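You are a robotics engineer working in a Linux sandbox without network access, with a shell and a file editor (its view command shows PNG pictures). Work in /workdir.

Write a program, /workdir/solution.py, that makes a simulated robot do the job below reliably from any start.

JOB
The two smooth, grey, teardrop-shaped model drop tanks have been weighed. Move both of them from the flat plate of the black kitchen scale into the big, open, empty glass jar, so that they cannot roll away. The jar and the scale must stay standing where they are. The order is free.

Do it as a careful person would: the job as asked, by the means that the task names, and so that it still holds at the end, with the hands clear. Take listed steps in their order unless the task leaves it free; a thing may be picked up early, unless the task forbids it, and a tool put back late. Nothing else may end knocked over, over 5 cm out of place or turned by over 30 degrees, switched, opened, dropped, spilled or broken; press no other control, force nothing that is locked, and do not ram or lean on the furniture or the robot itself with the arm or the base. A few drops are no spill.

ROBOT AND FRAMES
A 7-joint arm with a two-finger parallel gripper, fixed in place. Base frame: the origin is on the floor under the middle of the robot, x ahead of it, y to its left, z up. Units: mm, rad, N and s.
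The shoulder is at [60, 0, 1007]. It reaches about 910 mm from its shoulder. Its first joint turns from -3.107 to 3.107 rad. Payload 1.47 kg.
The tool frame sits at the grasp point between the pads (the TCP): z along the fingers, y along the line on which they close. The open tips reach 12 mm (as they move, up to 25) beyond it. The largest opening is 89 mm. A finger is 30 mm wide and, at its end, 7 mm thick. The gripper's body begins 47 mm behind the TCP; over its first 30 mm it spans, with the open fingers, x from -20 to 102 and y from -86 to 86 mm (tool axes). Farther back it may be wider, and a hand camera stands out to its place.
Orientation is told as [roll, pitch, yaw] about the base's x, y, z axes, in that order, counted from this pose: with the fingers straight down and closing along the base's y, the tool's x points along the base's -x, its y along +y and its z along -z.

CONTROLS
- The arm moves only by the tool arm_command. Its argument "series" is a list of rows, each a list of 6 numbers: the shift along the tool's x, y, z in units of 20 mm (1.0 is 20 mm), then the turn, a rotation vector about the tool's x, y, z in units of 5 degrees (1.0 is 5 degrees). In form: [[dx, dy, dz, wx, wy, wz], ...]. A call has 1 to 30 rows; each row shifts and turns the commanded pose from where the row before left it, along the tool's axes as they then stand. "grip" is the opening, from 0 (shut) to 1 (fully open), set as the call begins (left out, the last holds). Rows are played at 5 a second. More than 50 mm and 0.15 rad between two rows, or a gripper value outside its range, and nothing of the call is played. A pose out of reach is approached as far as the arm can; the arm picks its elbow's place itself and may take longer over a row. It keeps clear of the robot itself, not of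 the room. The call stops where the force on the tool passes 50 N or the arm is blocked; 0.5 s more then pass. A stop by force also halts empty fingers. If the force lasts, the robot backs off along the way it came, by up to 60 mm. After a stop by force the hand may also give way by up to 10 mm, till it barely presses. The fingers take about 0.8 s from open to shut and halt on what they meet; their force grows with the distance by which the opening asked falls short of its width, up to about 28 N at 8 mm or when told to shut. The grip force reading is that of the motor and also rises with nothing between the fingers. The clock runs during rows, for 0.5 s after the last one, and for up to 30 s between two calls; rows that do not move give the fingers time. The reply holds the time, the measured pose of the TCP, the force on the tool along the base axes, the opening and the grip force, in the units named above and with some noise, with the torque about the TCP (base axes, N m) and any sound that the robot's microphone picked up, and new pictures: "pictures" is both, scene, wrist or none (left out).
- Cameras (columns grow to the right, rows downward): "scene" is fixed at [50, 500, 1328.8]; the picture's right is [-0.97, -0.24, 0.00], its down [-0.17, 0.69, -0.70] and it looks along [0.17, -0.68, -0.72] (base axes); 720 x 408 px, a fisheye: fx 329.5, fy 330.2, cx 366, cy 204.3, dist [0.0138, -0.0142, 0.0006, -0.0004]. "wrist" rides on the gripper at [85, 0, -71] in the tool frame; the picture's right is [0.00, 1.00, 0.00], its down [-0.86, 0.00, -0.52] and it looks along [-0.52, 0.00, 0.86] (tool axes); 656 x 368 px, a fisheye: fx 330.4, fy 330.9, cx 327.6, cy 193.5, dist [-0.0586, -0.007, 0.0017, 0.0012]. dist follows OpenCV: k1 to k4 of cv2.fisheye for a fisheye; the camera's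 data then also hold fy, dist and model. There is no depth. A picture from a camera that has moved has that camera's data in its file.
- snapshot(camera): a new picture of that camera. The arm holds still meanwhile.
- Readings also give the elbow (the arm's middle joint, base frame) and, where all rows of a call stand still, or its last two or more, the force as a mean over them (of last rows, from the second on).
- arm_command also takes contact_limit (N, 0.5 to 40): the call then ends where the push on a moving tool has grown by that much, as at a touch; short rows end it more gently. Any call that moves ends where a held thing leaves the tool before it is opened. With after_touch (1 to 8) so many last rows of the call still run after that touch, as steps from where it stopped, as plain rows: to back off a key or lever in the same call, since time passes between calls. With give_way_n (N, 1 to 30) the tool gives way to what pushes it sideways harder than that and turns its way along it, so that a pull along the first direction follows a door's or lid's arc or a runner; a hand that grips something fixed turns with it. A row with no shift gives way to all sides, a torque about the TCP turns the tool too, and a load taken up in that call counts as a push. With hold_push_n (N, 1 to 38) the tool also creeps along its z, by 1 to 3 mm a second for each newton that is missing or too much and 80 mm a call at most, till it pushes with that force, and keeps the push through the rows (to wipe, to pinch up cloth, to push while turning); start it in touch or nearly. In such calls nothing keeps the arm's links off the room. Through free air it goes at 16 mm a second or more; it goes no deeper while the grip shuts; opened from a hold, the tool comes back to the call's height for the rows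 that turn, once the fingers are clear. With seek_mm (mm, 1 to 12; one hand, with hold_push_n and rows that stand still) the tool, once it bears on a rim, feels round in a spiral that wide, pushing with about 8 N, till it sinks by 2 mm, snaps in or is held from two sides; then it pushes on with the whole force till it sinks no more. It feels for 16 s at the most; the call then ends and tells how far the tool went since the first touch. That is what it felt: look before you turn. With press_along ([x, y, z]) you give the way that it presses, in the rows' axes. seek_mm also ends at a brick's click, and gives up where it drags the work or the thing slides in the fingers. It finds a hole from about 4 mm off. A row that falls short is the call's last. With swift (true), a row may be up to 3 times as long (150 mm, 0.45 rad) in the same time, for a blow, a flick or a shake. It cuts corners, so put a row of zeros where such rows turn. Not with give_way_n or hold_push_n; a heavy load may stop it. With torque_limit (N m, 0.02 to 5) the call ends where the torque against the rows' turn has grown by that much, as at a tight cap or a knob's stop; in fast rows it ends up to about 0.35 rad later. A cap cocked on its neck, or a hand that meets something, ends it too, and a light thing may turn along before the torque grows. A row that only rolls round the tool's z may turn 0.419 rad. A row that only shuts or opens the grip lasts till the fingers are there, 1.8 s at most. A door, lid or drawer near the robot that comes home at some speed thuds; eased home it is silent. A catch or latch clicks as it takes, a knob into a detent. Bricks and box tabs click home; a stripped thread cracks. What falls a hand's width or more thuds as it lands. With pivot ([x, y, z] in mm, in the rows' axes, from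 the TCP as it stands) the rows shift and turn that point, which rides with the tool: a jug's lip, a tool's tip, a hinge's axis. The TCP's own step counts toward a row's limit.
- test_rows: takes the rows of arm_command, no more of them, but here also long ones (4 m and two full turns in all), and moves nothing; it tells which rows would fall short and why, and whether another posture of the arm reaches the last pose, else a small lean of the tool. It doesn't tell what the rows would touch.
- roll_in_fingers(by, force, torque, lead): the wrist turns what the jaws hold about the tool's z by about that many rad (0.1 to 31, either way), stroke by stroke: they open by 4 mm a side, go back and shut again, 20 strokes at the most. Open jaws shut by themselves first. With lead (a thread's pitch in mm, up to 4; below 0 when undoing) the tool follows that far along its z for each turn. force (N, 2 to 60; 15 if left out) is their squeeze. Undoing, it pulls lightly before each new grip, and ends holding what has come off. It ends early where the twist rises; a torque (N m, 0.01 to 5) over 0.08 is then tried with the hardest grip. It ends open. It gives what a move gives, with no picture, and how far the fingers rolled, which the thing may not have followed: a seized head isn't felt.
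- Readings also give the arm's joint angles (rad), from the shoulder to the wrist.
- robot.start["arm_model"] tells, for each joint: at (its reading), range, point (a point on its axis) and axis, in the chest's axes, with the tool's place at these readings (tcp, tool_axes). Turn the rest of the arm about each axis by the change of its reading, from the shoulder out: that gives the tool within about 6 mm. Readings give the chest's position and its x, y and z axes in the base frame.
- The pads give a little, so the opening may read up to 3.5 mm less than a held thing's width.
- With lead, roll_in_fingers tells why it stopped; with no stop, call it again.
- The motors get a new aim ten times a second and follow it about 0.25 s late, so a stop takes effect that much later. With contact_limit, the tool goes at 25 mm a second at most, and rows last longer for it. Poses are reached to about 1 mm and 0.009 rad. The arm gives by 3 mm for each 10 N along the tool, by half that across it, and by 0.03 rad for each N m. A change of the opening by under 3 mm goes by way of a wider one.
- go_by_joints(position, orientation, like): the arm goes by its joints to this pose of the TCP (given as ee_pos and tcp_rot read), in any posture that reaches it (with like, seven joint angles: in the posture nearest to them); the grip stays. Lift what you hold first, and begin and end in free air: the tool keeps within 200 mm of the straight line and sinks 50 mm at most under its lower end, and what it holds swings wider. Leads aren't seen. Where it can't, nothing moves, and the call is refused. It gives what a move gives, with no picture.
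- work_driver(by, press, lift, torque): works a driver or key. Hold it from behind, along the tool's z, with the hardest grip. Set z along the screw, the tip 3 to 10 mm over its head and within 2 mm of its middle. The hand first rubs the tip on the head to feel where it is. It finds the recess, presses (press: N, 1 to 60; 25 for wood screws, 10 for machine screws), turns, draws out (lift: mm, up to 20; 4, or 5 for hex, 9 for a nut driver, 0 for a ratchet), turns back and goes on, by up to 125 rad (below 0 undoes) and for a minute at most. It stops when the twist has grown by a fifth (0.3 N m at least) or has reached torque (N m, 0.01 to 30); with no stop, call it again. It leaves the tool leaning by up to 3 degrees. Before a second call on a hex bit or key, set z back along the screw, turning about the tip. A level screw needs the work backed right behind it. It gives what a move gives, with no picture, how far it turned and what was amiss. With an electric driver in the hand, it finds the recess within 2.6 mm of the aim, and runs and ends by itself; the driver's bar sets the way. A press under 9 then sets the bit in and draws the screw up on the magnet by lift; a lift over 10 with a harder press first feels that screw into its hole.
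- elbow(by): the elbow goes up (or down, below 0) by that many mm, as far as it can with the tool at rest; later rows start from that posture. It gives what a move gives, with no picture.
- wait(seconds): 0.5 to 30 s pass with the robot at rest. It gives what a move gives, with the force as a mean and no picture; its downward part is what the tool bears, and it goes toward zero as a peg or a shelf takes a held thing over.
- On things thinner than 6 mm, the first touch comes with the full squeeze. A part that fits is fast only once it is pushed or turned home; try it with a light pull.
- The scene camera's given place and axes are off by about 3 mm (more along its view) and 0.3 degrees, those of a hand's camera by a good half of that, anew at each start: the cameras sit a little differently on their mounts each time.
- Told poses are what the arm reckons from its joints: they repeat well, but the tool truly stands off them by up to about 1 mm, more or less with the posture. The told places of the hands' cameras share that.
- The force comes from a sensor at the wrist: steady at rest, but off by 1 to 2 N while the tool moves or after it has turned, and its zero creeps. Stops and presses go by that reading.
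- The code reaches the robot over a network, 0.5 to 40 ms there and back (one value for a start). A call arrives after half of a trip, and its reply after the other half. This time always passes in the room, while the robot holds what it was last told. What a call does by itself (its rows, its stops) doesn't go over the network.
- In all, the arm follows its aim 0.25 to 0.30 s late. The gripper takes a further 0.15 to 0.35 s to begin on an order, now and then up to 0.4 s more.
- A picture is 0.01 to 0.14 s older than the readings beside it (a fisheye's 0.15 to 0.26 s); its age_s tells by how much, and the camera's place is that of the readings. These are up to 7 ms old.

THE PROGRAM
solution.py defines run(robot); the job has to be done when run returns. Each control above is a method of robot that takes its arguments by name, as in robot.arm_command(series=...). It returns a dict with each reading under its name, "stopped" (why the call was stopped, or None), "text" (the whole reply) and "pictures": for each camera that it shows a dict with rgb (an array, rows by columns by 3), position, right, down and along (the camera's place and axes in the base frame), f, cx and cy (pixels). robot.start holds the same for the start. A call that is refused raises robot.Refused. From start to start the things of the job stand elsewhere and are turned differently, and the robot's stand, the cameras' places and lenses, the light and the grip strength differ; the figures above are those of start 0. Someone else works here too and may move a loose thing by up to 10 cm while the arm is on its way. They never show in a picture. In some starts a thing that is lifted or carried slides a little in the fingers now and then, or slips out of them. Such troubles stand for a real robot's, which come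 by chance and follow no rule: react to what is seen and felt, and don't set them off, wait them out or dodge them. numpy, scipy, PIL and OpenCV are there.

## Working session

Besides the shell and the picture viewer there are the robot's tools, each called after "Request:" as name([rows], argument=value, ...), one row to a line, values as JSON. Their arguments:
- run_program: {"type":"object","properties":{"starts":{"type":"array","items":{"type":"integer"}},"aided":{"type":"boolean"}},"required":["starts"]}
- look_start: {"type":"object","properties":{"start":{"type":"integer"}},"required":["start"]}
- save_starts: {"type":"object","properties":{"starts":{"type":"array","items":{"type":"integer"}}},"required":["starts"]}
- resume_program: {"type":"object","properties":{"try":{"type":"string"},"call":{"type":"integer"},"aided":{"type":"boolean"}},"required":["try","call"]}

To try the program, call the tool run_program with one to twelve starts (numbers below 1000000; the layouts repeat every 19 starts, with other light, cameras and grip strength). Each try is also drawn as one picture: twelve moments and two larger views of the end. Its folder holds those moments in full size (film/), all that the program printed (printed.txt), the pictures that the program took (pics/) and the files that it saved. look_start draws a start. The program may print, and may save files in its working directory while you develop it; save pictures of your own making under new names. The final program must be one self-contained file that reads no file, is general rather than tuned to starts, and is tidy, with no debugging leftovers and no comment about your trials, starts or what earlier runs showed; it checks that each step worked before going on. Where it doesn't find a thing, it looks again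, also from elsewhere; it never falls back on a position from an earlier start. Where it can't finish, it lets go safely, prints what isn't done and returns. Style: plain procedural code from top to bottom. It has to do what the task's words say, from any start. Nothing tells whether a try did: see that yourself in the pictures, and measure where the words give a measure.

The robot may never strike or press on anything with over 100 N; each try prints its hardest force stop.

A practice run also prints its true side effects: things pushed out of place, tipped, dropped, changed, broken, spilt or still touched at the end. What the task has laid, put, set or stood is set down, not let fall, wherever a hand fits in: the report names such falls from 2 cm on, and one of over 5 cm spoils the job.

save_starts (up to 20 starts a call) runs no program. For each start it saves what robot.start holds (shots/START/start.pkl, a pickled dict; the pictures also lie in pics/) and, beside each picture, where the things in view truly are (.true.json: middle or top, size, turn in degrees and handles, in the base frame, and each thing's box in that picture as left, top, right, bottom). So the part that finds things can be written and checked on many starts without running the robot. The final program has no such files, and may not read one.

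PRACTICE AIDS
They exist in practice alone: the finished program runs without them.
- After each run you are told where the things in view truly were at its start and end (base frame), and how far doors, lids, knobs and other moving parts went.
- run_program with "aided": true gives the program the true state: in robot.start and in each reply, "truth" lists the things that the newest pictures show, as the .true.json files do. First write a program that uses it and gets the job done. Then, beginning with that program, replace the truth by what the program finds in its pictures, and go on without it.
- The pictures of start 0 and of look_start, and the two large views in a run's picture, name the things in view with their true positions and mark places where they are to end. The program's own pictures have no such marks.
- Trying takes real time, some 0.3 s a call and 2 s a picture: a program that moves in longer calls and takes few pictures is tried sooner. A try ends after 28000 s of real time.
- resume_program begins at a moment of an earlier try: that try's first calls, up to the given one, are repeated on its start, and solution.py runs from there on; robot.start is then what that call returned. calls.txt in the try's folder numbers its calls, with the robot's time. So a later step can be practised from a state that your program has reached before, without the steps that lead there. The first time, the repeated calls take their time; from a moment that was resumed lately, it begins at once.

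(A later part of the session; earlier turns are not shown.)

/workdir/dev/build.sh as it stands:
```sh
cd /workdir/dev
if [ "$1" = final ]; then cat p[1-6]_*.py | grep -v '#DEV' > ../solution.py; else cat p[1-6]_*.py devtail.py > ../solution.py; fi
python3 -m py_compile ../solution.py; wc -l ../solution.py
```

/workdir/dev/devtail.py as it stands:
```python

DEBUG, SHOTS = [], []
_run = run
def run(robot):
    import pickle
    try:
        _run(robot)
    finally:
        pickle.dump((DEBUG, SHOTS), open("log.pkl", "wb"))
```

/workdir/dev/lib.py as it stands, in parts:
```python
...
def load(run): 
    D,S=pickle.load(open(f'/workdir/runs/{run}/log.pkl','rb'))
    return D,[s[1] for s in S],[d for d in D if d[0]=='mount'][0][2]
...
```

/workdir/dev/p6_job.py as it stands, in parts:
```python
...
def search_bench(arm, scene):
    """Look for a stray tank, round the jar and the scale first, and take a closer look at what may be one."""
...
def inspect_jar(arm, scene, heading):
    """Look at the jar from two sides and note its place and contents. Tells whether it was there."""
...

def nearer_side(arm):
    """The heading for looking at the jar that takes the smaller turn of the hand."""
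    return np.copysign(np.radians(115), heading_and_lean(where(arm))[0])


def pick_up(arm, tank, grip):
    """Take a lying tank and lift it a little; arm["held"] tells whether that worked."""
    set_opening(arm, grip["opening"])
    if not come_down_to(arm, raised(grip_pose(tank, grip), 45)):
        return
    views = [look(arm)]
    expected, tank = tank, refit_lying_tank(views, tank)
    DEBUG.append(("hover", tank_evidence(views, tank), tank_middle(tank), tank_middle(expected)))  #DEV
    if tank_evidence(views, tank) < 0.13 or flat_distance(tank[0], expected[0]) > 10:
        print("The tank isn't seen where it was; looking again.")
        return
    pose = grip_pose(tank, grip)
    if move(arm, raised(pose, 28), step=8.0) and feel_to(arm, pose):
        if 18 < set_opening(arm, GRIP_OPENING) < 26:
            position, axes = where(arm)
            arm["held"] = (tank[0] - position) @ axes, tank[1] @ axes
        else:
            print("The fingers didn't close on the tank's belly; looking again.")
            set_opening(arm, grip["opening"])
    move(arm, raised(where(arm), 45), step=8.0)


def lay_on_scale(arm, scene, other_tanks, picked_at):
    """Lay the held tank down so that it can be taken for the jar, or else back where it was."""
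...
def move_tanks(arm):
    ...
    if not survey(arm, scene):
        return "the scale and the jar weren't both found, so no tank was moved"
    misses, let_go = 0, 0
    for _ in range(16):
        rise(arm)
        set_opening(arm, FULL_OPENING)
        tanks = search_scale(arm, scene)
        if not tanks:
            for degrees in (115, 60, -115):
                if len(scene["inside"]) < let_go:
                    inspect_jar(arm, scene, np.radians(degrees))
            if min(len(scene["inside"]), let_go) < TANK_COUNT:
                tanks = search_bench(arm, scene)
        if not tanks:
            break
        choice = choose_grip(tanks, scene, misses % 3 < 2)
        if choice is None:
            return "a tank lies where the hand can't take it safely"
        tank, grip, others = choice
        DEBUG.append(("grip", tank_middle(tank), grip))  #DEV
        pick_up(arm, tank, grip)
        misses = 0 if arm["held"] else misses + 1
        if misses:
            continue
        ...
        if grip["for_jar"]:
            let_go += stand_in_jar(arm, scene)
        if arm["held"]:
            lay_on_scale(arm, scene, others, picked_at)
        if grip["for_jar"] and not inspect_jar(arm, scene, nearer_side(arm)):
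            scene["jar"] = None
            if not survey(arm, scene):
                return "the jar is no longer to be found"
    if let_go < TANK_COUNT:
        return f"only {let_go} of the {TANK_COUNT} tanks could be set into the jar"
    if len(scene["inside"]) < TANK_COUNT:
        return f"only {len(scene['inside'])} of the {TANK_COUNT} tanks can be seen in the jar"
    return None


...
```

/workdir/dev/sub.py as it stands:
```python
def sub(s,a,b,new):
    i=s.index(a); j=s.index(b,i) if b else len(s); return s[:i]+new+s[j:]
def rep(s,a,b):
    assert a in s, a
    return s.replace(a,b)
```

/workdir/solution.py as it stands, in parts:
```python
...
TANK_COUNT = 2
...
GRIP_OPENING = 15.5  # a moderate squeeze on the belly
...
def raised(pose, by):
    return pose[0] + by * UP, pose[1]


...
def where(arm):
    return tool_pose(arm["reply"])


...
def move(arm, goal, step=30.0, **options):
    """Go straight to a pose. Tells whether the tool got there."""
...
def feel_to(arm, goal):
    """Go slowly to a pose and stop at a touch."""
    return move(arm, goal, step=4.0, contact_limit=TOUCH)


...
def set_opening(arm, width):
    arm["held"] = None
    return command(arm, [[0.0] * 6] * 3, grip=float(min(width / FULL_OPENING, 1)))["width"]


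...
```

```bash
cd /workdir/dev; python3 - <<'E'
from sub import *
s=open('p6_job.py').read()
s=rep(s,'''def nearer_side(arm):''','''def count_in_jar(arm, scene, expected):
    """How many tanks are in the jar. Till a look bears out the expected number, it looks from more sides."""
    counts = [len(scene["inside"])]
    for degrees in (115, 60, -115):
        if expected not in counts and inspect_jar(arm, scene, np.radians(degrees)):
            counts.append(len(scene["inside"]))
    return expected if expected in counts else min(counts)


def nearer_side(arm):''')
s=sub(s,'''    if move(arm, raised(pose, 28), step=8.0) and feel_to''','''    move(arm, raised(where(arm), 45), step=8.0)


def lay_on''','''    if not (move(arm, raised(pose, 28), step=8.0) and feel_to(arm, pose)):
        print("The fingers didn't get down beside the tank; looking again.")
    elif 18 < set_opening(arm, GRIP_OPENING) < 26:
        position, axes = where(arm)
        arm["held"] = (tank[0] - position) @ axes, tank[1] @ axes
    else:
        print("The fingers didn't close on the tank's belly; looking again.")
        set_opening(arm, grip["opening"])
''')
s=sub(s,'''            for degrees in (115, 60, -115):
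                if len(scene["inside"]) < let_go''','''        choice = choose_grip''','''            if count_in_jar(arm, scene, min(let_go, TANK_COUNT)) == TANK_COUNT:
                return None
            tanks = search_bench(arm, scene)
        if not tanks:
            return "a tank can be made out neither in the jar nor on the scale or the bench"
''')
s=sub(s,'    if let_go < TANK_COUNT:','def run','''    return "after many attempts, the tanks aren't both known to be in the jar"


''')
open('p6_job.py','w').write(s)
E
sh build.sh final; cd ..; python3 -m pyflakes solution.py 2>&1 | head; grep -n "DEBUG\|SHOTS" solution.py; awk 'length>120' solution.py; python3 - <<'E'
import ast,re
s=open('/workdir/solution.py').read(); t=ast.parse(s)
names=[n.name for n in t.body if isinstance(n,ast.FunctionDef)]+[x.id for n in t.body if isinstance(n,ast.Assign) for x in n.targets]
print([n for n in names if len(re.findall(r'\b'+n+r'\b',s))<2])
for f in t.body:
    if isinstance(f,ast.FunctionDef):
        st={n.id for n in ast.walk(f) if isinstance(n,ast.Name) and isinstance(n.ctx,ast.Store)}|{a.arg for a in f.args.args}
        ld={n.id for n in ast.walk(f) if isinstance(n,ast.Name) and isinstance(n.ctx,ast.Load)}
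        if st-ld-{'_'}: print(f.name,st-ld)
E
sed -n '/^# -* the job/,$p' solution.py | sed -n '20,260p'; sed -n '/^def edge_field/,/^def make_view/p' solution.py
```

```text
1044 ../solution.py
python3.13: No module named pyflakes
[]
        quality, jar = fit_jar(views, around_robot(degrees, radius), 380)
        if quality > 0.28:
            scene["jar"] = jar
        if scene["scale"] is not None and scene["jar"] is not None:
            return True
    return False


def clear_of_jar(tanks, jar):
    """Seen from the side, a tank in the jar can look like one that lies behind it."""
    return [tank for tank in tanks if gap_to_tank(np.array([*jar[:2], tank[0][2]]), tank) > JAR_RADIUS - 6]


def look_twice(arm, spot):
    sideways = level(bearing(spot - SHOULDER) + np.pi / 2)
    return [look_down_on(arm, spot + aside * sideways, 295) for aside in (45, -45)]


def search_scale(arm, scene):
    """The tanks on and near the scale."""
    views = look_twice(arm, scene["scale"][0])
    scale = scene["scale"] = find_scale(views, scene["scale"][0], 280) or scene["scale"]
    tanks = clear_of_jar(find_lying_tanks(views, scale, scale[0], 220, 0.22), scene["jar"])
    return [tank if beyond_plate(tank_middle(tank), scale) < -10 else refit_lying_tank(views, tank) for tank in tanks]


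def search_bench(arm, scene):
    """Look for a stray tank, round the jar and the scale first, and take a closer look at what may be one."""
    spots = [around_robot(degrees, radius) for radius, order in ((500, 1), (720, -1))
             for degrees in (10, 28, 45, 62, 80)[::order]]
    checked = []
    for spot in [scene["jar"], scene["scale"][0], *spots]:
        view = look_down_on(arm, spot, 300)
        for tank in clear_of_jar(find_lying_tanks([view], scene["scale"], spot, 240, 0.15), scene["jar"])[:3]:
            if all(flat_distance(tank_middle(tank), other) > 20 for other in checked):
                checked.append(tank_middle(tank))
                views = look_twice(arm, tank_middle(tank))
                guesses = tank, (tank[0] + (TANK_LENGTH + 18) * tank[1], -tank[1])
                tanks = distinct_tanks(views, [refit_lying_tank(views, guess) for guess in guesses], 0.22)
                if tanks:
                    return tanks
    return []


def inspect_jar(arm, scene, heading):
    """Look at the jar from two sides and note its place and contents. Tells whether it was there."""
    for _ in range(3):
        axes = tool_axes(bearing(scene["jar"] - SHOULDER) + heading, np.radians(-10))
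        views = []
        for aside in (-75, 75):
            travel(arm, drawn_in((scene["jar"] + 230 * UP + axes @ [35, aside, 0], axes)))
            views.append(look(arm))
        quality, jar = fit_jar(views, scene["jar"], 140)
        if quality < 0.25:
            heading = -heading
            continue
        shift, scene["jar"] = flat_distance(jar, scene["jar"]), jar
        if shift < 25:
            scene["inside"] = find_standing_tanks(views, jar)
            return True
    return False


def count_in_jar(arm, scene, expected):
    """How many tanks are in the jar. Till a look bears out the expected number, it looks from more sides."""
    counts = [len(scene["inside"])]
    for degrees in (115, 60, -115):
        if expected not in counts and inspect_jar(arm, scene, np.radians(degrees)):
            counts.append(len(scene["inside"]))
    return expected if expected in counts else min(counts)


def nearer_side(arm):
    """The heading for looking at the jar that takes the smaller turn of the hand."""
    return np.copysign(np.radians(115), heading_and_lean(where(arm))[0])


def pick_up(arm, tank, grip):
    """Take a lying tank and lift it a little; arm["held"] tells whether that worked."""
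    set_opening(arm, grip["opening"])
    if not come_down_to(arm, raised(grip_pose(tank, grip), 45)):
        return
    views = [look(arm)]
    expected, tank = tank, refit_lying_tank(views, tank)
    if tank_evidence(views, tank) < 0.13 or flat_distance(tank[0], expected[0]) > 10:
        print("The tank isn't seen where it was; looking again.")
        return
    pose = grip_pose(tank, grip)
    if not (move(arm, raised(pose, 28), step=8.0) and feel_to(arm, pose)):
        print("The fingers didn't get down beside the tank; looking again.")
    elif 18 < set_opening(arm, GRIP_OPENING) < 26:
        position, axes = where(arm)
        arm["held"] = (tank[0] - position) @ axes, tank[1] @ axes
    else:
        print("The fingers didn't close on the tank's belly; looking again.")
        set_opening(arm, grip["opening"])
    move(arm, raised(where(arm), 45), step=8.0)


def lay_on_scale(arm, scene, other_tanks, picked_at):
    """Lay the held tank down so that it can be taken for the jar, or else back where it was."""
    goal = plan_lay_down(arm["held"], picked_at, scene, other_tanks) or picked_at
    above = raised(goal, 45)
    way = np.linspace(where(arm)[0], above[0], 20)
    if flat_distance(way, scene["jar"]).min() > 150 and abs(way[0, 2] - way[-1, 2]) < 10:
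        move(arm, above, step=15.0)
    if arm["held"] and short_of(arm, above) > 4 and not come_down_to(arm, above):
        goal = picked_at
        come_down_to(arm, raised(goal, 45))
    if arm["held"]:
        feel_to(arm, goal)
        set_opening(arm, arm["reply"]["width"] + 14)
        move(arm, raised(where(arm), 45), step=8.0)


def follow_jar(view, jar):
    """The jar's place if the view shows it about where it was, else None."""
    fits = sorted((fit_jar([view], jar, radius) for radius in (4, 110)), key=lambda fit: -fit[0])
    for quality, foot in fits:
        if flat_distance(foot, jar) < 8 and quality > max(0.12, 0.75 * fits[0][0]):
            return foot
    return None


def lower_into_jar(arm, goal, scene):
    """Lower the tank along its own axis, watching it and the jar. Tells whether it may be let go."""
    planned, way = arm["held"], goal[1] @ arm["held"][1]
    for back in (62, 30, 0):
        if not feel_to(arm, (goal[0] + back * way, goal[1])) and short_of(arm, goal) > 6:
            print("The tank didn't get down into the jar; looking again.")
            return False
        jar = follow_jar(look(arm), scene["jar"])
        if jar is None:
            print("The jar isn't seen where it was; looking again.")
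            return False
        if not arm["held"] or (back and np.linalg.norm(np.cross(arm["held"][0] - planned[0], planned[1])) > 10):
            print("The tank isn't held as it was; looking again.")
            return False
        goal, scene["jar"] = (goal[0] + jar - scene["jar"], goal[1]), jar
    return True


def stand_in_jar(arm, scene):
    """Stand the held tank in the jar. Tells whether it was let go there."""
    tried = []
    for attempt in range(5):
        if not arm["held"] or (attempt and not inspect_jar(arm, scene, nearer_side(arm))):
            break
        heading = heading_and_lean(where(arm))[0]
        goal = arm["held"] and plan_insertion(arm["held"], arm["reply"]["width"], scene, heading, tried)
        if not goal:
            continue
        tried.append(goal)
        lead_in = LEAD_IN * goal[1] @ arm["held"][1]
        if travel(arm, (goal[0] + lead_in, goal[1])) and arm["held"]:
            lowered = lower_into_jar(arm, goal, scene)
            if lowered:
                set_opening(arm, arm["reply"]["width"] + RELEASE)
            position, axes = where(arm)
            move(arm, (position + lead_in * (1 - (position - goal[0])[2] / lead_in[2]), axes), step=6.0)
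            if lowered:
                return True
    return False


def choose_grip(tanks, scene, straight_to_jar):
    """Of the lying tanks, one that can be taken: (tank, grip, the other tanks), or None."""
    for for_jar in (straight_to_jar, not straight_to_jar):
        for tank in tanks:
            others = [other for other in tanks if other is not tank]
            grip = plan_grip(tank, for_jar, scene, others)
            if grip:
                return tank, grip, others
    return None


def move_tanks(arm):
    """Do the job. Returns what isn't done, or None."""
    scene = {"scale": None, "jar": None, "inside": []}
    if not survey(arm, scene):
        return "the scale and the jar weren't both found, so no tank was moved"
    misses, let_go = 0, 0
    for _ in range(16):
        rise(arm)
        set_opening(arm, FULL_OPENING)
        tanks = search_scale(arm, scene)
        if not tanks:
            if count_in_jar(arm, scene, min(let_go, TANK_COUNT)) == TANK_COUNT:
                return None
            tanks = search_bench(arm, scene)
        if not tanks:
            return "a tank can be made out neither in the jar nor on the scale or the bench"
        choice = choose_grip(tanks, scene, misses % 3 < 2)
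        if choice is None:
            return "a tank lies where the hand can't take it safely"
        tank, grip, others = choice
        pick_up(arm, tank, grip)
        misses = 0 if arm["held"] else misses + 1
        if misses:
            continue
        picked_at = raised(where(arm), -45)
        if grip["for_jar"]:
            let_go += stand_in_jar(arm, scene)
        if arm["held"]:
            lay_on_scale(arm, scene, others, picked_at)
        if grip["for_jar"] and not inspect_jar(arm, scene, nearer_side(arm)):
            scene["jar"] = None
            if not survey(arm, scene):
                return "the jar is no longer to be found"
    return "after many attempts, the tanks aren't both known to be in the jar"


def run(robot):
    arm = {"robot": robot, "reply": robot.start, "mount_error": np.zeros(3), "held": None}
    undone = move_tanks(arm)
    rise(arm)
    print(f"Not done: {undone}." if undone else "Both tanks stand in the jar.")
def edge_field(shade, seen, faintest):
    """Edges as complex numbers of twice their direction; faint and strong ones count alike."""
    smooth = cv2.GaussianBlur(shade, (0, 0), 1.1)
    slope = (cv2.Scharr(smooth, -1, 1, 0) + 1j * cv2.Scharr(smooth, -1, 0, 1)) / 32
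    crisp = cv2.morphologyEx(np.abs(slope), cv2.MORPH_TOPHAT, np.ones((5, 5))) ** 2  # no soft shadows
    strength = crisp / (cv2.dilate(crisp, np.ones((5, 5))) + faintest ** 2)
    return -seen * strength * np.exp(2j * np.angle(slope))


def blank_out(view, shapes):
    """The view without what these convex sets of points hide."""
    hidden = np.zeros(view["seen"].shape, np.uint8)
    for points in shapes:
        pixels = project(view, points.reshape(-1, 3)).astype(np.int32)
        cv2.fillConvexPoly(hidden, cv2.convexHull(pixels), 1)
    seen = view["seen"] * (1 - cv2.dilate(hidden, np.ones((15, 15))))
    solid = edge_field(view["shade"], seen, 0.018)
    dim = 1 - cv2.dilate(np.abs(solid), np.ones((5, 5)))  # there a tank's hue sets it off from its shadow
    sharp = {"solid": solid + 0.6 * dim * edge_field(view["yellow"], seen, 0.002),
             "glass": edge_field(view["shade"], seen, 0.004),
             "label": edge_field(view["yellow"], seen, 0.006)}
    soft = {kind: gaussian_filter(edges, 2) for kind, edges in sharp.items()}
    return dict(view, seen=seen, sharp=sharp, soft=soft)


def make_view(reply, mount_error):
```

```bash
cd /workdir; python3 - <<'E'
import pickle,glob,numpy as np
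print({tuple(np.round(pickle.load(open(p,'rb'))['chest position'])) for p in glob.glob('shots/*/start.pkl')})
E
ls runs | sed 's/.*start//' | sort -n | uniq | tr '\n' ' '
```

```text
{(np.float64(0.0), np.float64(-0.0), np.float64(1007.0))}
0 1 2 3 4 5 6 7 8 9 10 11 12 13 14 15 16 17 18 20 21 26 27 29 38 101 102 103 104 105 106 107 108 109 110 111 112 201 202 203 204 205 206 207 208 209 210 211 212 
```

Request:
run_program(starts=[1000,1001,1002,1003,1004,1005,1006,1007,1008,1009,1010,1011])

```text
start 1000: the program ran to its end; ended at 178 s after 84 calls; force stops 0; side effects: none; picture: runs/018_start1000/film.png
truly, at the start (base frame, mm): model drop tank middle [604.0, 313.0, 769.0], turned -33.0 degrees; waste jar middle [385.0, 392.0, 786.0], turned -172.0 degrees; model drop tank middle [531.0, 234.0, 769.0], turned -159.0 degrees; kitchen scale tare button middle [522.0, 205.0, 759.0], slid to -0.0 (shut 0.0, open 2.0); kitchen scale middle [544.0, 304.0, 749.0], turned -45.0 degrees
truly, at the end (base frame, mm): model drop tank middle [391.0, 389.0, 792.0], turned 161.0 degrees; waste jar middle [385.0, 392.0, 786.0], turned -172.0 degrees; model drop tank middle [373.0, 400.0, 795.0], turned 166.0 degrees; kitchen scale tare button middle [522.0, 205.0, 759.0], slid to -0.0 (shut 0.0, open 2.0); kitchen scale middle [544.0, 304.0, 749.0], turned -45.0 degrees; art brush middle [580.0, 467.0, 745.0], turned -37.0 degrees; left model wing middle [779.0, 257.0, 747.0], turned -45.0 degrees; sponge middle [742.0, 502.0, 756.0]; spare mixing cup middle [530.0, 658.0, 759.0], turned 35.0 degrees; spare mixing cup middle [466.0, 658.0, 759.0], turned -5.0 degrees
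truly, parts that move: kitchen scale tare button slides from 0 (shut) to 2 (open) mm: -0 at the start, -0 to -0 on the way, -0 at the end; airbrush trigger slides from 0 (shut) to 4 (open) mm: -0 at the start, -0 to -0 on the way, -0 at the end
Both tanks stand in the jar.

start 1001: the program ran to its end; ended at 136 s after 66 calls; force stops 0; side effects: none; picture: runs/018_start1001/film.png
truly, at the start (base frame, mm): model drop tank middle [586.0, 341.0, 769.0], turned -48.0 degrees; waste jar middle [373.0, 415.0, 786.0], turned -53.0 degrees; model drop tank middle [566.0, 253.0, 769.0], turned 43.0 degrees; kitchen scale middle [544.0, 304.0, 749.0], turned -45.0 degrees; kitchen scale tare button middle [523.0, 204.0, 759.0], slid to -0.0 (shut 0.0, open 2.0); art brush middle [580.0, 467.0, 745.0], turned -37.0 degrees
truly, at the end (base frame, mm): model drop tank middle [355.0, 420.0, 794.0], turned -146.0 degrees; waste jar middle [372.0, 415.0, 786.0], turned -52.0 degrees; model drop tank middle [376.0, 413.0, 787.0], turned -93.0 degrees; kitchen scale tare button middle [523.0, 204.0, 759.0], slid to -0.0 (shut 0.0, open 2.0); kitchen scale middle [544.0, 304.0, 749.0], turned -45.0 degrees; art brush middle [580.0, 467.0, 745.0], turned -37.0 degrees; left model wing middle [780.0, 256.0, 747.0], turned -45.0 degrees; sponge middle [742.0, 502.0, 756.0]; spare mixing cup middle [530.0, 658.0, 759.0], turned 35.0 degrees; spare mixing cup middle [467.0, 658.0, 759.0], turned -5.0 degrees
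truly, parts that move: kitchen scale tare button slides from 0 (shut) to 2 (open) mm: -0 at the start, -0 to -0 on the way, -0 at the end; airbrush trigger slides from 0 (shut) to 4 (open) mm: -0 at the start, -0 to -0 on the way, -0 at the end
Both tanks stand in the jar.

start 1002: the program ran to its end; ended at 140 s after 67 calls; force stops 0; side effects: none; picture: runs/018_start1002/film.png
truly, at the start (base frame, mm): model drop tank middle [528.0, 428.0, 769.0], turned 96.0 degrees; waste jar middle [281.0, 672.0, 786.0], turned -148.0 degrees; model drop tank middle [580.0, 368.0, 769.0], turned 45.0 degrees
truly, at the end (base frame, mm): model drop tank middle [295.0, 684.0, 795.0], turned 41.0 degrees; waste jar middle [281.0, 672.0, 786.0], turned -149.0 degrees; model drop tank middle [283.0, 673.0, 786.0], turned 8.0 degrees; kitchen scale tare button middle [523.0, 275.0, 759.0], slid to -0.0 (shut 0.0, open 2.0); kitchen scale middle [544.0, 375.0, 749.0], turned -45.0 degrees; art brush middle [580.0, 537.0, 745.0], turned -37.0 degrees; left model wing middle [780.0, 327.0, 747.0], turned -45.0 degrees; sponge middle [742.0, 573.0, 756.0]; spare mixing cup middle [530.0, 728.0, 759.0], turned 35.0 degrees
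truly, parts that move: kitchen scale tare button slides from 0 (shut) to 2 (open) mm: -0 at the start, -0 to -0 on the way, -0 at the end; pressure knob turns from 0 (shut) to 240 (open) degrees: 120 at the start, 120 to 120 on the way, 120 at the end; shaker switch turns from -14 (shut) to 14 (open) degrees: -14 at the start, -14 to -14 on the way, -14 at the end; airbrush trigger slides from 0 (shut) to 4 (open) mm: -0 at the start, -0 to -0 on the way, -0 at the end
Both tanks stand in the jar.

start 1003: the program ran to its end; ended at 181 s after 84 calls; force stops 0; side effects: none; picture: runs/018_start1003/film.png
truly, at the start (base frame, mm): model drop tank middle [553.0, 393.0, 769.0], turned -118.0 degrees; waste jar middle [326.0, 581.0, 786.0], turned -107.0 degrees; model drop tank middle [578.0, 270.0, 769.0], turned -109.0 degrees; kitchen scale tare button middle [558.0, 240.0, 759.0], slid to -0.0 (shut 0.0, open 2.0); kitchen scale middle [580.0, 340.0, 749.0], turned -45.0 degrees
truly, at the end (base frame, mm): model drop tank middle [325.0, 596.0, 794.0], turned 83.0 degrees; waste jar middle [326.0, 581.0, 786.0], turned -107.0 degrees; model drop tank middle [328.0, 575.0, 792.0], turned 106.0 degrees; kitchen scale tare button middle [558.0, 240.0, 759.0], slid to -0.0 (shut 0.0, open 2.0); kitchen scale middle [580.0, 340.0, 749.0], turned -45.0 degrees; art brush middle [615.0, 502.0, 745.0], turned -37.0 degrees; left model wing middle [815.0, 292.0, 747.0], turned -45.0 degrees; sponge middle [778.0, 538.0, 756.0]; spare mixing cup middle [565.0, 693.0, 759.0], turned 35.0 degrees
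truly, parts that move: kitchen scale tare button slides from 0 (shut) to 2 (open) mm: -0 at the start, -0 to -0 on the way, -0 at the end; shaker switch turns from -14 (shut) to 14 (open) degrees: -14 at the start, -14 to -14 on the way, -14 at the end; airbrush trigger slides from 0 (shut) to 4 (open) mm: -0 at the start, -0 to -0 on the way, -0 at the end
Both tanks stand in the jar.

start 1004: the program ran to its end; ended at 140 s after 66 calls; force stops 0; side effects: none; picture: runs/018_start1004/film.png
truly, at the start (base frame, mm): model drop tank middle [541.0, 367.0, 769.0], turned 158.0 degrees; waste jar middle [381.0, 535.0, 786.0], turned -52.0 degrees; model drop tank middle [481.0, 297.0, 769.0], turned 131.0 degrees; kitchen scale tare button middle [522.0, 205.0, 759.0], slid to -0.0 (shut 0.0, open 2.0); kitchen scale middle [544.0, 304.0, 749.0], turned -45.0 degrees
truly, at the end (base frame, mm): model drop tank middle [382.0, 537.0, 787.0], turned -1.0 degrees; waste jar middle [381.0, 535.0, 786.0], turned -52.0 degrees; model drop tank middle [396.0, 525.0, 794.0], turned -53.0 degrees; kitchen scale tare button middle [522.0, 205.0, 759.0], slid to -0.0 (shut 0.0, open 2.0); kitchen scale middle [544.0, 304.0, 749.0], turned -45.0 degrees; art brush middle [580.0, 467.0, 745.0], turned -37.0 degrees; left model wing middle [779.0, 257.0, 747.0], turned -45.0 degrees; sponge middle [742.0, 502.0, 756.0]; spare mixing cup middle [530.0, 658.0, 759.0], turned 35.0 degrees; spare mixing cup middle [466.0, 658.0, 759.0], turned -5.0 degrees
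truly, parts that move: kitchen scale tare button slides from 0 (shut) to 2 (open) mm: -0 at the start, -0 to -0 on the way, -0 at the end; airbrush trigger slides from 0 (shut) to 4 (open) mm: -0 at the start, -0 to -0 on the way, -0 at the end; pressure knob turns from 0 (shut) to 240 (open) degrees: 120 at the start, 120 to 120 on the way, 120 at the end; shaker switch turns from -14 (shut) to 14 (open) degrees: -14 at the start, -14 to -14 on the way, -14 at the end
Both tanks stand in the jar.

start 1005: the program ran to its end; ended at 137 s after 66 calls; force stops 0; side effects: none; picture: runs/018_start1005/film.png
truly, at the start (base frame, mm): model drop tank middle [588.0, 300.0, 769.0], turned 136.0 degrees; waste jar middle [394.0, 343.0, 786.0], turned -131.0 degrees; model drop tank middle [663.0, 362.0, 769.0], turned 113.0 degrees; kitchen scale tare button middle [558.0, 240.0, 759.0], slid to -0.0 (shut 0.0, open 2.0); kitchen scale middle [580.0, 339.0, 749.0], turned -45.0 degrees
truly, at the end (base frame, mm): model drop tank middle [406.0, 338.0, 793.0], turned 5.0 degrees; waste jar middle [394.0, 343.0, 786.0], turned -130.0 degrees; model drop tank middle [386.0, 343.0, 792.0], turned -13.0 degrees; kitchen scale tare button middle [558.0, 240.0, 759.0], slid to -0.0 (shut 0.0, open 2.0); kitchen scale middle [580.0, 339.0, 749.0], turned -45.0 degrees; art brush middle [615.0, 502.0, 745.0], turned -37.0 degrees; left model wing middle [815.0, 292.0, 747.0], turned -45.0 degrees; sponge middle [778.0, 537.0, 756.0]; spare mixing cup middle [566.0, 693.0, 759.0], turned 35.0 degrees
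truly, parts that move: kitchen scale tare button slides from 0 (shut) to 2 (open) mm: -0 at the start, -0 to -0 on the way, -0 at the end
Both tanks stand in the jar.

start 1006: the program ran to its end; ended at 201 s after 93 calls; force stops 0; side effects: none; picture: runs/018_start1006/film.png
truly, at the start (base frame, mm): model drop tank middle [633.0, 372.0, 769.0], turned -112.0 degrees; waste jar middle [300.0, 488.0, 786.0], turned -143.0 degrees; model drop tank middle [662.0, 267.0, 769.0], turned 54.0 degrees
truly, at the end (base frame, mm): model drop tank middle [312.0, 482.0, 795.0], turned 67.0 degrees; waste jar middle [300.0, 488.0, 786.0], turned -143.0 degrees; model drop tank middle [293.0, 487.0, 791.0], turned 12.0 degrees; kitchen scale tare button middle [593.0, 205.0, 759.0], slid to -0.0 (shut 0.0, open 2.0); kitchen scale middle [615.0, 304.0, 749.0], turned -45.0 degrees; art brush middle [650.0, 467.0, 745.0], turned -37.0 degrees; left model wing middle [850.0, 257.0, 747.0], turned -45.0 degrees; sponge middle [813.0, 502.0, 756.0]; spare mixing cup middle [601.0, 658.0, 759.0], turned 35.0 degrees; spare mixing cup middle [537.0, 658.0, 759.0], turned -5.0 degrees
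truly, parts that move: airbrush trigger slides from 0 (shut) to 4 (open) mm: -0 at the start, -0 to -0 on the way, -0 at the end; kitchen scale tare button slides from 0 (shut) to 2 (open) mm: -0 at the start, -0 to -0 on the way, -0 at the end
The jar isn't seen where it was; looking again.
Both tanks stand in the jar.

start 1007: the program ran to its end; ended at 214 s after 102 calls; force stops 0; side effects: none; picture: runs/018_start1007/film.png
truly, at the start (base frame, mm): model drop tank middle [549.0, 333.0, 769.0], turned -120.0 degrees; waste jar middle [374.0, 490.0, 786.0], turned 48.0 degrees; model drop tank middle [615.0, 296.0, 769.0], turned -167.0 degrees; kitchen scale tare button middle [558.0, 240.0, 759.0], slid to -0.0 (shut 0.0, open 2.0)
truly, at the end (base frame, mm): model drop tank middle [383.0, 481.0, 794.0], turned -84.0 degrees; waste jar middle [374.0, 490.0, 786.0], turned 48.0 degrees; model drop tank middle [372.0, 497.0, 792.0], turned -76.0 degrees; kitchen scale tare button middle [558.0, 240.0, 759.0], slid to -0.0 (shut 0.0, open 2.0); kitchen scale middle [580.0, 340.0, 749.0], turned -45.0 degrees; art brush middle [615.0, 502.0, 745.0], turned -37.0 degrees; left model wing middle [815.0, 292.0, 747.0], turned -45.0 degrees; sponge middle [778.0, 538.0, 756.0]; spare mixing cup middle [565.0, 693.0, 759.0], turned 35.0 degrees; spare mixing cup middle [502.0, 693.0, 759.0], turned -5.0 degrees
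truly, parts that move: kitchen scale tare button slides from 0 (shut) to 2 (open) mm: -0 at the start, -0 to -0 on the way, -0 at the end
Both tanks stand in the jar.

start 1008: the program ran to its end; ended at 179 s after 86 calls; force stops 0; side effects: none; picture: runs/018_start1008/film.png
truly, at the start (base frame, mm): model drop tank middle [529.0, 379.0, 769.0], turned -118.0 degrees; waste jar middle [452.0, 509.0, 786.0], turned 149.0 degrees; model drop tank middle [587.0, 284.0, 769.0], turned -61.0 degrees
truly, at the end (base frame, mm): model drop tank middle [439.0, 511.0, 791.0], turned 103.0 degrees; waste jar middle [452.0, 509.0, 786.0], turned 149.0 degrees; model drop tank middle [458.0, 506.0, 791.0], turned 147.0 degrees; kitchen scale tare button middle [558.0, 240.0, 759.0], slid to -0.0 (shut 0.0, open 2.0); kitchen scale middle [580.0, 340.0, 749.0], turned -45.0 degrees; art brush middle [615.0, 502.0, 745.0], turned -37.0 degrees; left model wing middle [815.0, 292.0, 747.0], turned -45.0 degrees; sponge middle [778.0, 538.0, 756.0]; spare mixing cup middle [565.0, 693.0, 759.0], turned 35.0 degrees
truly, parts that move: kitchen scale tare button slides from 0 (shut) to 2 (open) mm: -0 at the start, -0 to -0 on the way, -0 at the end; shaker switch turns from -14 (shut) to 14 (open) degrees: -14 at the start, -14 to -14 on the way, -14 at the end
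Both tanks stand in the jar.

start 1009: the program ran to its end; ended at 180 s after 84 calls; force stops 0; side effects: none; picture: runs/018_start1009/film.png
truly, at the start (base frame, mm): model drop tank middle [551.0, 414.0, 769.0], turned -157.0 degrees; waste jar middle [364.0, 545.0, 786.0], turned 137.0 degrees; model drop tank middle [554.0, 310.0, 769.0], turned 28.0 degrees
truly, at the end (base frame, mm): model drop tank middle [371.0, 535.0, 795.0], turned 75.0 degrees; waste jar middle [364.0, 545.0, 786.0], turned 137.0 degrees; model drop tank middle [354.0, 540.0, 794.0], turned 68.0 degrees; kitchen scale tare button middle [522.0, 275.0, 759.0], slid to -0.0 (shut 0.0, open 2.0); kitchen scale middle [544.0, 375.0, 749.0], turned -45.0 degrees; art brush middle [580.0, 538.0, 745.0], turned -37.0 degrees; left model wing middle [779.0, 327.0, 747.0], turned -45.0 degrees; sponge middle [742.0, 573.0, 756.0]; spare mixing cup middle [530.0, 729.0, 759.0], turned 35.0 degrees
truly, parts that move: kitchen scale tare button slides from 0 (shut) to 2 (open) mm: -0 at the start, -0 to -0 on the way, -0 at the end; shaker switch turns from -14 (shut) to 14 (open) degrees: -14 at the start, -14 to -14 on the way, -14 at the end
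Both tanks stand in the jar.

start 1010: the program ran to its end; ended at 173 s after 84 calls; force stops 0; side effects: none; picture: runs/018_start1010/film.png
truly, at the start (base frame, mm): model drop tank middle [522.0, 328.0, 769.0], turned 7.0 degrees; waste jar middle [437.0, 508.0, 786.0], turned -129.0 degrees; model drop tank middle [611.0, 313.0, 769.0], turned -135.0 degrees; kitchen scale tare button middle [558.0, 240.0, 759.0], slid to -0.0 (shut 0.0, open 2.0); kitchen scale middle [580.0, 340.0, 749.0], turned -45.0 degrees
truly, at the end (base frame, mm): model drop tank middle [441.0, 501.0, 793.0], turned 113.0 degrees; waste jar middle [437.0, 508.0, 786.0], turned -128.0 degrees; model drop tank middle [431.0, 520.0, 794.0], turned 135.0 degrees; kitchen scale tare button middle [558.0, 240.0, 759.0], slid to -0.0 (shut 0.0, open 2.0); kitchen scale middle [580.0, 340.0, 749.0], turned -45.0 degrees; art brush middle [615.0, 502.0, 745.0], turned -37.0 degrees; left model wing middle [815.0, 292.0, 747.0], turned -45.0 degrees; sponge middle [778.0, 538.0, 756.0]; spare mixing cup middle [565.0, 693.0, 759.0], turned 35.0 degrees; spare mixing cup middle [502.0, 693.0, 759.0], turned -5.0 degrees
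truly, parts that move: kitchen scale tare button slides from 0 (shut) to 2 (open) mm: -0 at the start, -0 to -0 on the way, -0 at the end; shaker switch turns from -14 (shut) to 14 (open) degrees: -14 at the start, -14 to -14 on the way, -14 at the end
Both tanks stand in the jar.

start 1011: the program ran to its end; ended at 212 s after 102 calls; force stops 0; side effects: none; picture: runs/018_start1011/film.png
truly, at the start (base frame, mm): model drop tank middle [549.0, 315.0, 769.0], turned -121.0 degrees; waste jar middle [461.0, 478.0, 786.0], turned 46.0 degrees; model drop tank middle [622.0, 263.0, 769.0], turned -99.0 degrees
truly, at the end (base frame, mm): model drop tank middle [450.0, 476.0, 790.0], turned 110.0 degrees; waste jar middle [461.0, 478.0, 786.0], turned 45.0 degrees; model drop tank middle [469.0, 478.0, 792.0], turned 158.0 degrees; kitchen scale tare button middle [593.0, 205.0, 759.0], slid to -0.0 (shut 0.0, open 2.0); kitchen scale middle [615.0, 304.0, 749.0], turned -45.0 degrees; art brush middle [650.0, 467.0, 745.0], turned -37.0 degrees; left model wing middle [850.0, 257.0, 747.0], turned -45.0 degrees; sponge middle [813.0, 502.0, 756.0]; spare mixing cup middle [601.0, 658.0, 759.0], turned 35.0 degrees; spare mixing cup middle [537.0, 658.0, 759.0], turned -5.0 degrees
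truly, parts that move: airbrush trigger slides from 0 (shut) to 4 (open) mm: -0 at the start, -0 to -0 on the way, -0 at the end; kitchen scale tare button slides from 0 (shut) to 2 (open) mm: -0 at the start, -0 to -0 on the way, -0 at the end; shaker switch turns from -14 (shut) to 14 (open) degrees: -14 at the start, -14 to -14 on the way, -14 at the end
Both tanks stand in the jar.
```

Request:
run_program(starts=[1012,1013,1014,1015,1016,1017,1018,54321,271828,314159,777777,900001])

```text
start 1012: the program ran to its end; ended at 255 s after 120 calls; force stops 0; side effects: none; picture: runs/019_start1012/film.png
truly, at the start (base frame, mm): model drop tank middle [541.0, 316.0, 769.0], turned -137.0 degrees; waste jar middle [266.0, 471.0, 786.0], turned 155.0 degrees; model drop tank middle [646.0, 304.0, 769.0], turned -145.0 degrees; kitchen scale tare button middle [558.0, 240.0, 759.0], slid to -0.0 (shut 0.0, open 2.0)
truly, at the end (base frame, mm): model drop tank middle [269.0, 459.0, 795.0], turned 23.0 degrees; waste jar middle [266.0, 471.0, 786.0], turned 155.0 degrees; model drop tank middle [260.0, 476.0, 792.0], turned -56.0 degrees; kitchen scale tare button middle [558.0, 240.0, 759.0], slid to -0.0 (shut 0.0, open 2.0); kitchen scale middle [580.0, 340.0, 749.0], turned -45.0 degrees; art brush middle [615.0, 502.0, 745.0], turned -37.0 degrees; left model wing middle [815.0, 292.0, 747.0], turned -45.0 degrees; sponge middle [778.0, 538.0, 756.0]; spare mixing cup middle [565.0, 693.0, 759.0], turned 35.0 degrees; spare mixing cup middle [502.0, 693.0, 759.0], turned -5.0 degrees
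truly, parts that move: kitchen scale tare button slides from 0 (shut) to 2 (open) mm: -0 at the start, -0 to -0 on the way, -0 at the end; airbrush trigger slides from 0 (shut) to 4 (open) mm: -0 at the start, -0 to -0 on the way, -0 at the end
Both tanks stand in the jar.

start 1013: the program ran to its end; ended at 182 s after 84 calls; force stops 0; side effects: none; picture: runs/019_start1013/film.png
truly, at the start (base frame, mm): model drop tank middle [656.0, 405.0, 769.0], turned -160.0 degrees; waste jar middle [484.0, 588.0, 786.0], turned -125.0 degrees; model drop tank middle [705.0, 290.0, 769.0], turned 41.0 degrees
truly, at the end (base frame, mm): model drop tank middle [492.0, 577.0, 791.0], turned 19.0 degrees; waste jar middle [483.0, 587.0, 786.0], turned -124.0 degrees; model drop tank middle [477.0, 590.0, 792.0], turned -19.0 degrees; kitchen scale tare button middle [629.0, 240.0, 759.0], slid to -0.0 (shut 0.0, open 2.0); kitchen scale middle [650.0, 340.0, 749.0], turned -45.0 degrees; art brush middle [686.0, 502.0, 745.0], turned -37.0 degrees; left model wing middle [886.0, 292.0, 747.0], turned -45.0 degrees; sponge middle [848.0, 538.0, 756.0]; spare mixing cup middle [636.0, 693.0, 759.0], turned 35.0 degrees; spare mixing cup middle [572.0, 693.0, 759.0], turned -5.0 degrees
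truly, parts that move: kitchen scale tare button slides from 0 (shut) to 2 (open) mm: -0 at the start, -0 to -0 on the way, -0 at the end; shaker switch turns from -14 (shut) to 14 (open) degrees: -14 at the start, -14 to -14 on the way, -14 at the end
Both tanks stand in the jar.

start 1014: the program ran to its end; ended at 145 s after 67 calls; force stops 0; side effects: none; picture: runs/019_start1014/film.png
truly, at the start (base frame, mm): model drop tank middle [571.0, 381.0, 769.0], turned -64.0 degrees; waste jar middle [291.0, 392.0, 786.0], turned 131.0 degrees; model drop tank middle [576.0, 271.0, 769.0], turned 156.0 degrees
truly, at the end (base frame, mm): model drop tank middle [294.0, 385.0, 792.0], turned 143.0 degrees; waste jar middle [291.0, 392.0, 786.0], turned 131.0 degrees; model drop tank middle [280.0, 403.0, 790.0], turned 57.0 degrees; kitchen scale tare button middle [522.0, 205.0, 759.0], slid to -0.0 (shut 0.0, open 2.0); kitchen scale middle [544.0, 304.0, 749.0], turned -45.0 degrees; art brush middle [580.0, 467.0, 745.0], turned -37.0 degrees; left model wing middle [779.0, 257.0, 747.0], turned -45.0 degrees; sponge middle [742.0, 502.0, 756.0]; spare mixing cup middle [530.0, 658.0, 759.0], turned 35.0 degrees; spare mixing cup middle [466.0, 658.0, 759.0], turned -5.0 degrees
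truly, parts that move: airbrush trigger slides from 0 (shut) to 4 (open) mm: -0 at the start, -0 to -0 on the way, -0 at the end; kitchen scale tare button slides from 0 (shut) to 2 (open) mm: -0 at the start, -0 to -0 on the way, -0 at the end
Both tanks stand in the jar.

start 1015: the program ran to its end; ended at 187 s after 88 calls; force stops 0; side effects: none; picture: runs/019_start1015/film.png
truly, at the start (base frame, mm): model drop tank middle [651.0, 371.0, 769.0], turned -20.0 degrees; waste jar middle [384.0, 451.0, 786.0], turned -67.0 degrees; model drop tank middle [602.0, 287.0, 769.0], turned -154.0 degrees; kitchen scale tare button middle [558.0, 240.0, 759.0], slid to -0.0 (shut 0.0, open 2.0)
truly, at the end (base frame, mm): model drop tank middle [385.0, 457.0, 788.0], turned 160.0 degrees; waste jar middle [384.0, 451.0, 786.0], turned -67.0 degrees; model drop tank middle [369.0, 446.0, 790.0], turned -89.0 degrees; paint stirrer middle [396.0, 686.0, 742.0], turned -47.0 degrees; paint stirrer middle [414.0, 718.0, 742.0], turned -41.0 degrees; spare mixing cup middle [502.0, 693.0, 759.0], turned -5.0 degrees; spare mixing cup middle [565.0, 693.0, 759.0], turned 35.0 degrees; art brush middle [615.0, 502.0, 745.0], turned -37.0 degrees; spare mixing cup middle [523.0, 764.0, 759.0], turned -45.0 degrees; kitchen scale middle [580.0, 340.0, 749.0], turned -45.0 degrees; kitchen scale tare button middle [558.0, 240.0, 759.0], slid to -0.0 (shut 0.0, open 2.0); airbrush middle [285.0, 910.0, 827.0], turned -31.0 degrees; airbrush holder middle [261.0, 903.0, 791.0], turned -45.0 degrees; air hose middle [481.0, 906.0, 763.0]; waste jar lid middle [725.0, 676.0, 746.0], turned -45.0 degrees
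truly, parts that move: kitchen scale tare button slides from 0 (shut) to 2 (open) mm: -0 at the start, -0 to -0 on the way, -0 at the end
Both tanks stand in the jar.

start 1016: the program ran to its end; ended at 135 s after 66 calls; force stops 0; side effects: none; picture: runs/019_start1016/film.png
truly, at the start (base frame, mm): model drop tank middle [542.0, 345.0, 769.0], turned 58.0 degrees; waste jar middle [387.0, 362.0, 786.0], turned -34.0 degrees; model drop tank middle [621.0, 316.0, 769.0], turned 2.0 degrees
truly, at the end (base frame, mm): model drop tank middle [389.0, 358.0, 788.0], turned -124.0 degrees; waste jar middle [386.0, 362.0, 786.0], turned -35.0 degrees; model drop tank middle [373.0, 370.0, 790.0], turned -135.0 degrees; kitchen scale tare button middle [522.0, 205.0, 759.0], slid to -0.0 (shut 0.0, open 2.0); kitchen scale middle [544.0, 304.0, 749.0], turned -45.0 degrees; art brush middle [580.0, 467.0, 745.0], turned -37.0 degrees; left model wing middle [779.0, 257.0, 747.0], turned -45.0 degrees; sponge middle [742.0, 502.0, 756.0]; spare mixing cup middle [530.0, 658.0, 759.0], turned 35.0 degrees; spare mixing cup middle [466.0, 658.0, 759.0], turned -5.0 degrees
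truly, parts that move: airbrush trigger slides from 0 (shut) to 4 (open) mm: -0 at the start, -0 to -0 on the way, -0 at the end; kitchen scale tare button slides from 0 (shut) to 2 (open) mm: -0 at the start, -0 to -0 on the way, -0 at the end
Both tanks stand in the jar.

start 1017: the program ran to its end; ended at 181 s after 85 calls; force stops 0; side effects: none; picture: runs/019_start1017/film.png
truly, at the start (base frame, mm): model drop tank middle [583.0, 368.0, 769.0], turned -61.0 degrees; waste jar middle [384.0, 583.0, 786.0], turned -168.0 degrees; model drop tank middle [686.0, 403.0, 769.0], turned -151.0 degrees
truly, at the end (base frame, mm): model drop tank middle [383.0, 575.0, 793.0], turned 101.0 degrees; waste jar middle [384.0, 583.0, 786.0], turned -168.0 degrees; model drop tank middle [391.0, 593.0, 790.0], turned 124.0 degrees; kitchen scale tare button middle [593.0, 275.0, 759.0], slid to -0.0 (shut 0.0, open 2.0); kitchen scale middle [615.0, 375.0, 749.0], turned -45.0 degrees; art brush middle [650.0, 538.0, 745.0], turned -37.0 degrees; left model wing middle [850.0, 327.0, 747.0], turned -45.0 degrees; sponge middle [813.0, 573.0, 756.0]; spare mixing cup middle [601.0, 729.0, 759.0], turned 35.0 degrees; spare mixing cup middle [537.0, 729.0, 759.0], turned -5.0 degrees
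truly, parts that move: kitchen scale tare button slides from 0 (shut) to 2 (open) mm: -0 at the start, -0 to -0 on the way, -0 at the end; airbrush trigger slides from 0 (shut) to 4 (open) mm: -0 at the start, -0 to -0 on the way, -0 at the end
Both tanks stand in the jar.

start 1018: the program ran to its end; ended at 134 s after 66 calls; force stops 0; side effects: none; picture: runs/019_start1018/film.png
truly, at the start (base frame, mm): model drop tank middle [625.0, 384.0, 769.0], turned 23.0 degrees; waste jar middle [337.0, 436.0, 786.0], turned 155.0 degrees; model drop tank middle [622.0, 227.0, 769.0], turned 16.0 degrees; kitchen scale tare button middle [593.0, 205.0, 759.0], slid to -0.0 (shut 0.0, open 2.0)
truly, at the end (base frame, mm): model drop tank middle [345.0, 440.0, 793.0], turned -161.0 degrees; waste jar middle [337.0, 436.0, 786.0], turned 155.0 degrees; model drop tank middle [330.0, 426.0, 789.0], turned 157.0 degrees; kitchen scale tare button middle [593.0, 205.0, 759.0], slid to -0.0 (shut 0.0, open 2.0); kitchen scale middle [615.0, 304.0, 749.0], turned -45.0 degrees; art brush middle [650.0, 467.0, 745.0], turned -37.0 degrees; left model wing middle [850.0, 257.0, 747.0], turned -45.0 degrees; sponge middle [813.0, 502.0, 756.0]; spare mixing cup middle [601.0, 658.0, 759.0], turned 35.0 degrees; spare mixing cup middle [537.0, 658.0, 759.0], turned -5.0 degrees
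truly, parts that move: kitchen scale tare button slides from 0 (shut) to 2 (open) mm: -0 at the start, -0 to -0 on the way, -0 at the end; airbrush trigger slides from 0 (shut) to 4 (open) mm: -0 at the start, -0 to -0 on the way, -0 at the end
Both tanks stand in the jar.

start 54321: the program ran to its end; ended at 250 s after 120 calls; force stops 0; side effects: none; picture: runs/019_start54321/film.png
truly, at the start (base frame, mm): model drop tank middle [549.0, 333.0, 769.0], turned -120.0 degrees; waste jar middle [374.0, 490.0, 786.0], turned 48.0 degrees; model drop tank middle [615.0, 296.0, 769.0], turned -167.0 degrees
truly, at the end (base frame, mm): model drop tank middle [369.0, 478.0, 791.0], turned -45.0 degrees; waste jar middle [374.0, 490.0, 786.0], turned 48.0 degrees; model drop tank middle [379.0, 495.0, 787.0], turned -41.0 degrees; kitchen scale tare button middle [558.0, 240.0, 759.0], slid to -0.0 (shut 0.0, open 2.0); kitchen scale middle [580.0, 340.0, 749.0], turned -45.0 degrees; art brush middle [615.0, 502.0, 745.0], turned -37.0 degrees; left model wing middle [815.0, 292.0, 747.0], turned -45.0 degrees; sponge middle [778.0, 538.0, 756.0]; spare mixing cup middle [565.0, 693.0, 759.0], turned 35.0 degrees; spare mixing cup middle [502.0, 693.0, 759.0], turned -5.0 degrees
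truly, parts that move: kitchen scale tare button slides from 0 (shut) to 2 (open) mm: -0 at the start, -0 to -0 on the way, -0 at the end; airbrush trigger slides from 0 (shut) to 4 (open) mm: -0 at the start, -0 to -0 on the way, -0 at the end
Both tanks stand in the jar.

start 271828: the program ran to its end; ended at 139 s after 66 calls; force stops 0; side effects: none; picture: runs/019_start271828/film.png
truly, at the start (base frame, mm): model drop tank middle [528.0, 428.0, 769.0], turned 97.0 degrees; waste jar middle [281.0, 672.0, 786.0], turned -148.0 degrees; model drop tank middle [580.0, 368.0, 769.0], turned 45.0 degrees
truly, at the end (base frame, mm): model drop tank middle [294.0, 664.0, 794.0], turned -19.0 degrees; waste jar middle [281.0, 672.0, 786.0], turned -148.0 degrees; model drop tank middle [282.0, 675.0, 787.0], turned 15.0 degrees; kitchen scale tare button middle [522.0, 275.0, 759.0], slid to -0.0 (shut 0.0, open 2.0); kitchen scale middle [544.0, 375.0, 749.0], turned -45.0 degrees; art brush middle [580.0, 538.0, 745.0], turned -37.0 degrees; left model wing middle [779.0, 327.0, 747.0], turned -45.0 degrees; sponge middle [742.0, 573.0, 756.0]; spare mixing cup middle [530.0, 729.0, 759.0], turned 35.0 degrees
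truly, parts that move: kitchen scale tare button slides from 0 (shut) to 2 (open) mm: -0 at the start, -0 to -0 on the way, -0 at the end; airbrush trigger slides from 0 (shut) to 4 (open) mm: -0 at the start, -0 to -0 on the way, -0 at the end; pressure knob turns from 0 (shut) to 240 (open) degrees: 120 at the start, 120 to 120 on the way, 120 at the end
Both tanks stand in the jar.

start 314159: the program ran to its end; ended at 138 s after 67 calls; force stops 0; side effects: none; picture: runs/019_start314159/film.png
truly, at the start (base frame, mm): model drop tank middle [585.0, 341.0, 769.0], turned -48.0 degrees; waste jar middle [372.0, 415.0, 786.0], turned -53.0 degrees; model drop tank middle [566.0, 253.0, 769.0], turned 43.0 degrees; kitchen scale tare button middle [522.0, 205.0, 759.0], slid to -0.0 (shut 0.0, open 2.0); kitchen scale middle [544.0, 304.0, 749.0], turned -45.0 degrees
truly, at the end (base frame, mm): model drop tank middle [379.0, 398.0, 794.0], turned -66.0 degrees; waste jar middle [376.0, 415.0, 786.0], turned -50.0 degrees; model drop tank middle [374.0, 415.0, 786.0], turned -102.0 degrees; kitchen scale tare button middle [522.0, 205.0, 759.0], slid to -0.0 (shut 0.0, open 2.0); kitchen scale middle [544.0, 304.0, 749.0], turned -45.0 degrees; art brush middle [580.0, 467.0, 745.0], turned -37.0 degrees; left model wing middle [779.0, 257.0, 747.0], turned -45.0 degrees; sponge middle [742.0, 502.0, 756.0]; spare mixing cup middle [530.0, 658.0, 759.0], turned 35.0 degrees; spare mixing cup middle [466.0, 658.0, 759.0], turned -5.0 degrees
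truly, parts that move: kitchen scale tare button slides from 0 (shut) to 2 (open) mm: -0 at the start, -0 to -0 on the way, -0 at the end; airbrush trigger slides from 0 (shut) to 4 (open) mm: -0 at the start, -0 to -0 on the way, -0 at the end
Both tanks stand in the jar.

start 777777: the program ran to its end; ended at 172 s after 84 calls; force stops 0; side effects: none; picture: runs/019_start777777/film.png
truly, at the start (base frame, mm): model drop tank middle [604.0, 313.0, 769.0], turned -33.0 degrees; waste jar middle [385.0, 392.0, 786.0], turned -172.0 degrees; model drop tank middle [531.0, 234.0, 769.0], turned -159.0 degrees
truly, at the end (base frame, mm): model drop tank middle [389.0, 387.0, 792.0], turned 148.0 degrees; waste jar middle [385.0, 392.0, 786.0], turned -172.0 degrees; model drop tank middle [369.0, 393.0, 790.0], turned 99.0 degrees; kitchen scale tare button middle [522.0, 205.0, 759.0], slid to -0.0 (shut 0.0, open 2.0); kitchen scale middle [544.0, 304.0, 749.0], turned -45.0 degrees; art brush middle [580.0, 467.0, 745.0], turned -37.0 degrees; left model wing middle [779.0, 257.0, 747.0], turned -45.0 degrees; sponge middle [742.0, 502.0, 756.0]; spare mixing cup middle [530.0, 658.0, 759.0], turned 35.0 degrees; spare mixing cup middle [466.0, 658.0, 759.0], turned -5.0 degrees
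truly, parts that move: airbrush trigger slides from 0 (shut) to 4 (open) mm: -0 at the start, -0 to -0 on the way, -0 at the end; kitchen scale tare button slides from 0 (shut) to 2 (open) mm: -0 at the start, -0 to -0 on the way, -0 at the end
Both tanks stand in the jar.

start 900001: the program ran to its end; ended at 135 s after 66 calls; force stops 0; side effects: none; picture: runs/019_start900001/film.png
truly, at the start (base frame, mm): model drop tank middle [542.0, 345.0, 769.0], turned 58.0 degrees; waste jar middle [387.0, 362.0, 786.0], turned -34.0 degrees; model drop tank middle [621.0, 316.0, 769.0], turned 2.0 degrees
truly, at the end (base frame, mm): model drop tank middle [389.0, 368.0, 793.0], turned -106.0 degrees; waste jar middle [386.0, 361.0, 786.0], turned -34.0 degrees; model drop tank middle [375.0, 354.0, 794.0], turned -55.0 degrees; kitchen scale tare button middle [522.0, 205.0, 759.0], slid to -0.0 (shut 0.0, open 2.0); kitchen scale middle [544.0, 304.0, 749.0], turned -45.0 degrees; art brush middle [580.0, 467.0, 745.0], turned -37.0 degrees; left model wing middle [779.0, 257.0, 747.0], turned -45.0 degrees; sponge middle [742.0, 502.0, 756.0]; spare mixing cup middle [530.0, 658.0, 759.0], turned 35.0 degrees; spare mixing cup middle [466.0, 658.0, 759.0], turned -5.0 degrees
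truly, parts that move: airbrush trigger slides from 0 (shut) to 4 (open) mm: -0 at the start, -0 to -0 on the way, -0 at the end; kitchen scale tare button slides from 0 (shut) to 2 (open) mm: -0 at the start, -0 to -0 on the way, -0 at the end
Both tanks stand in the jar.
```

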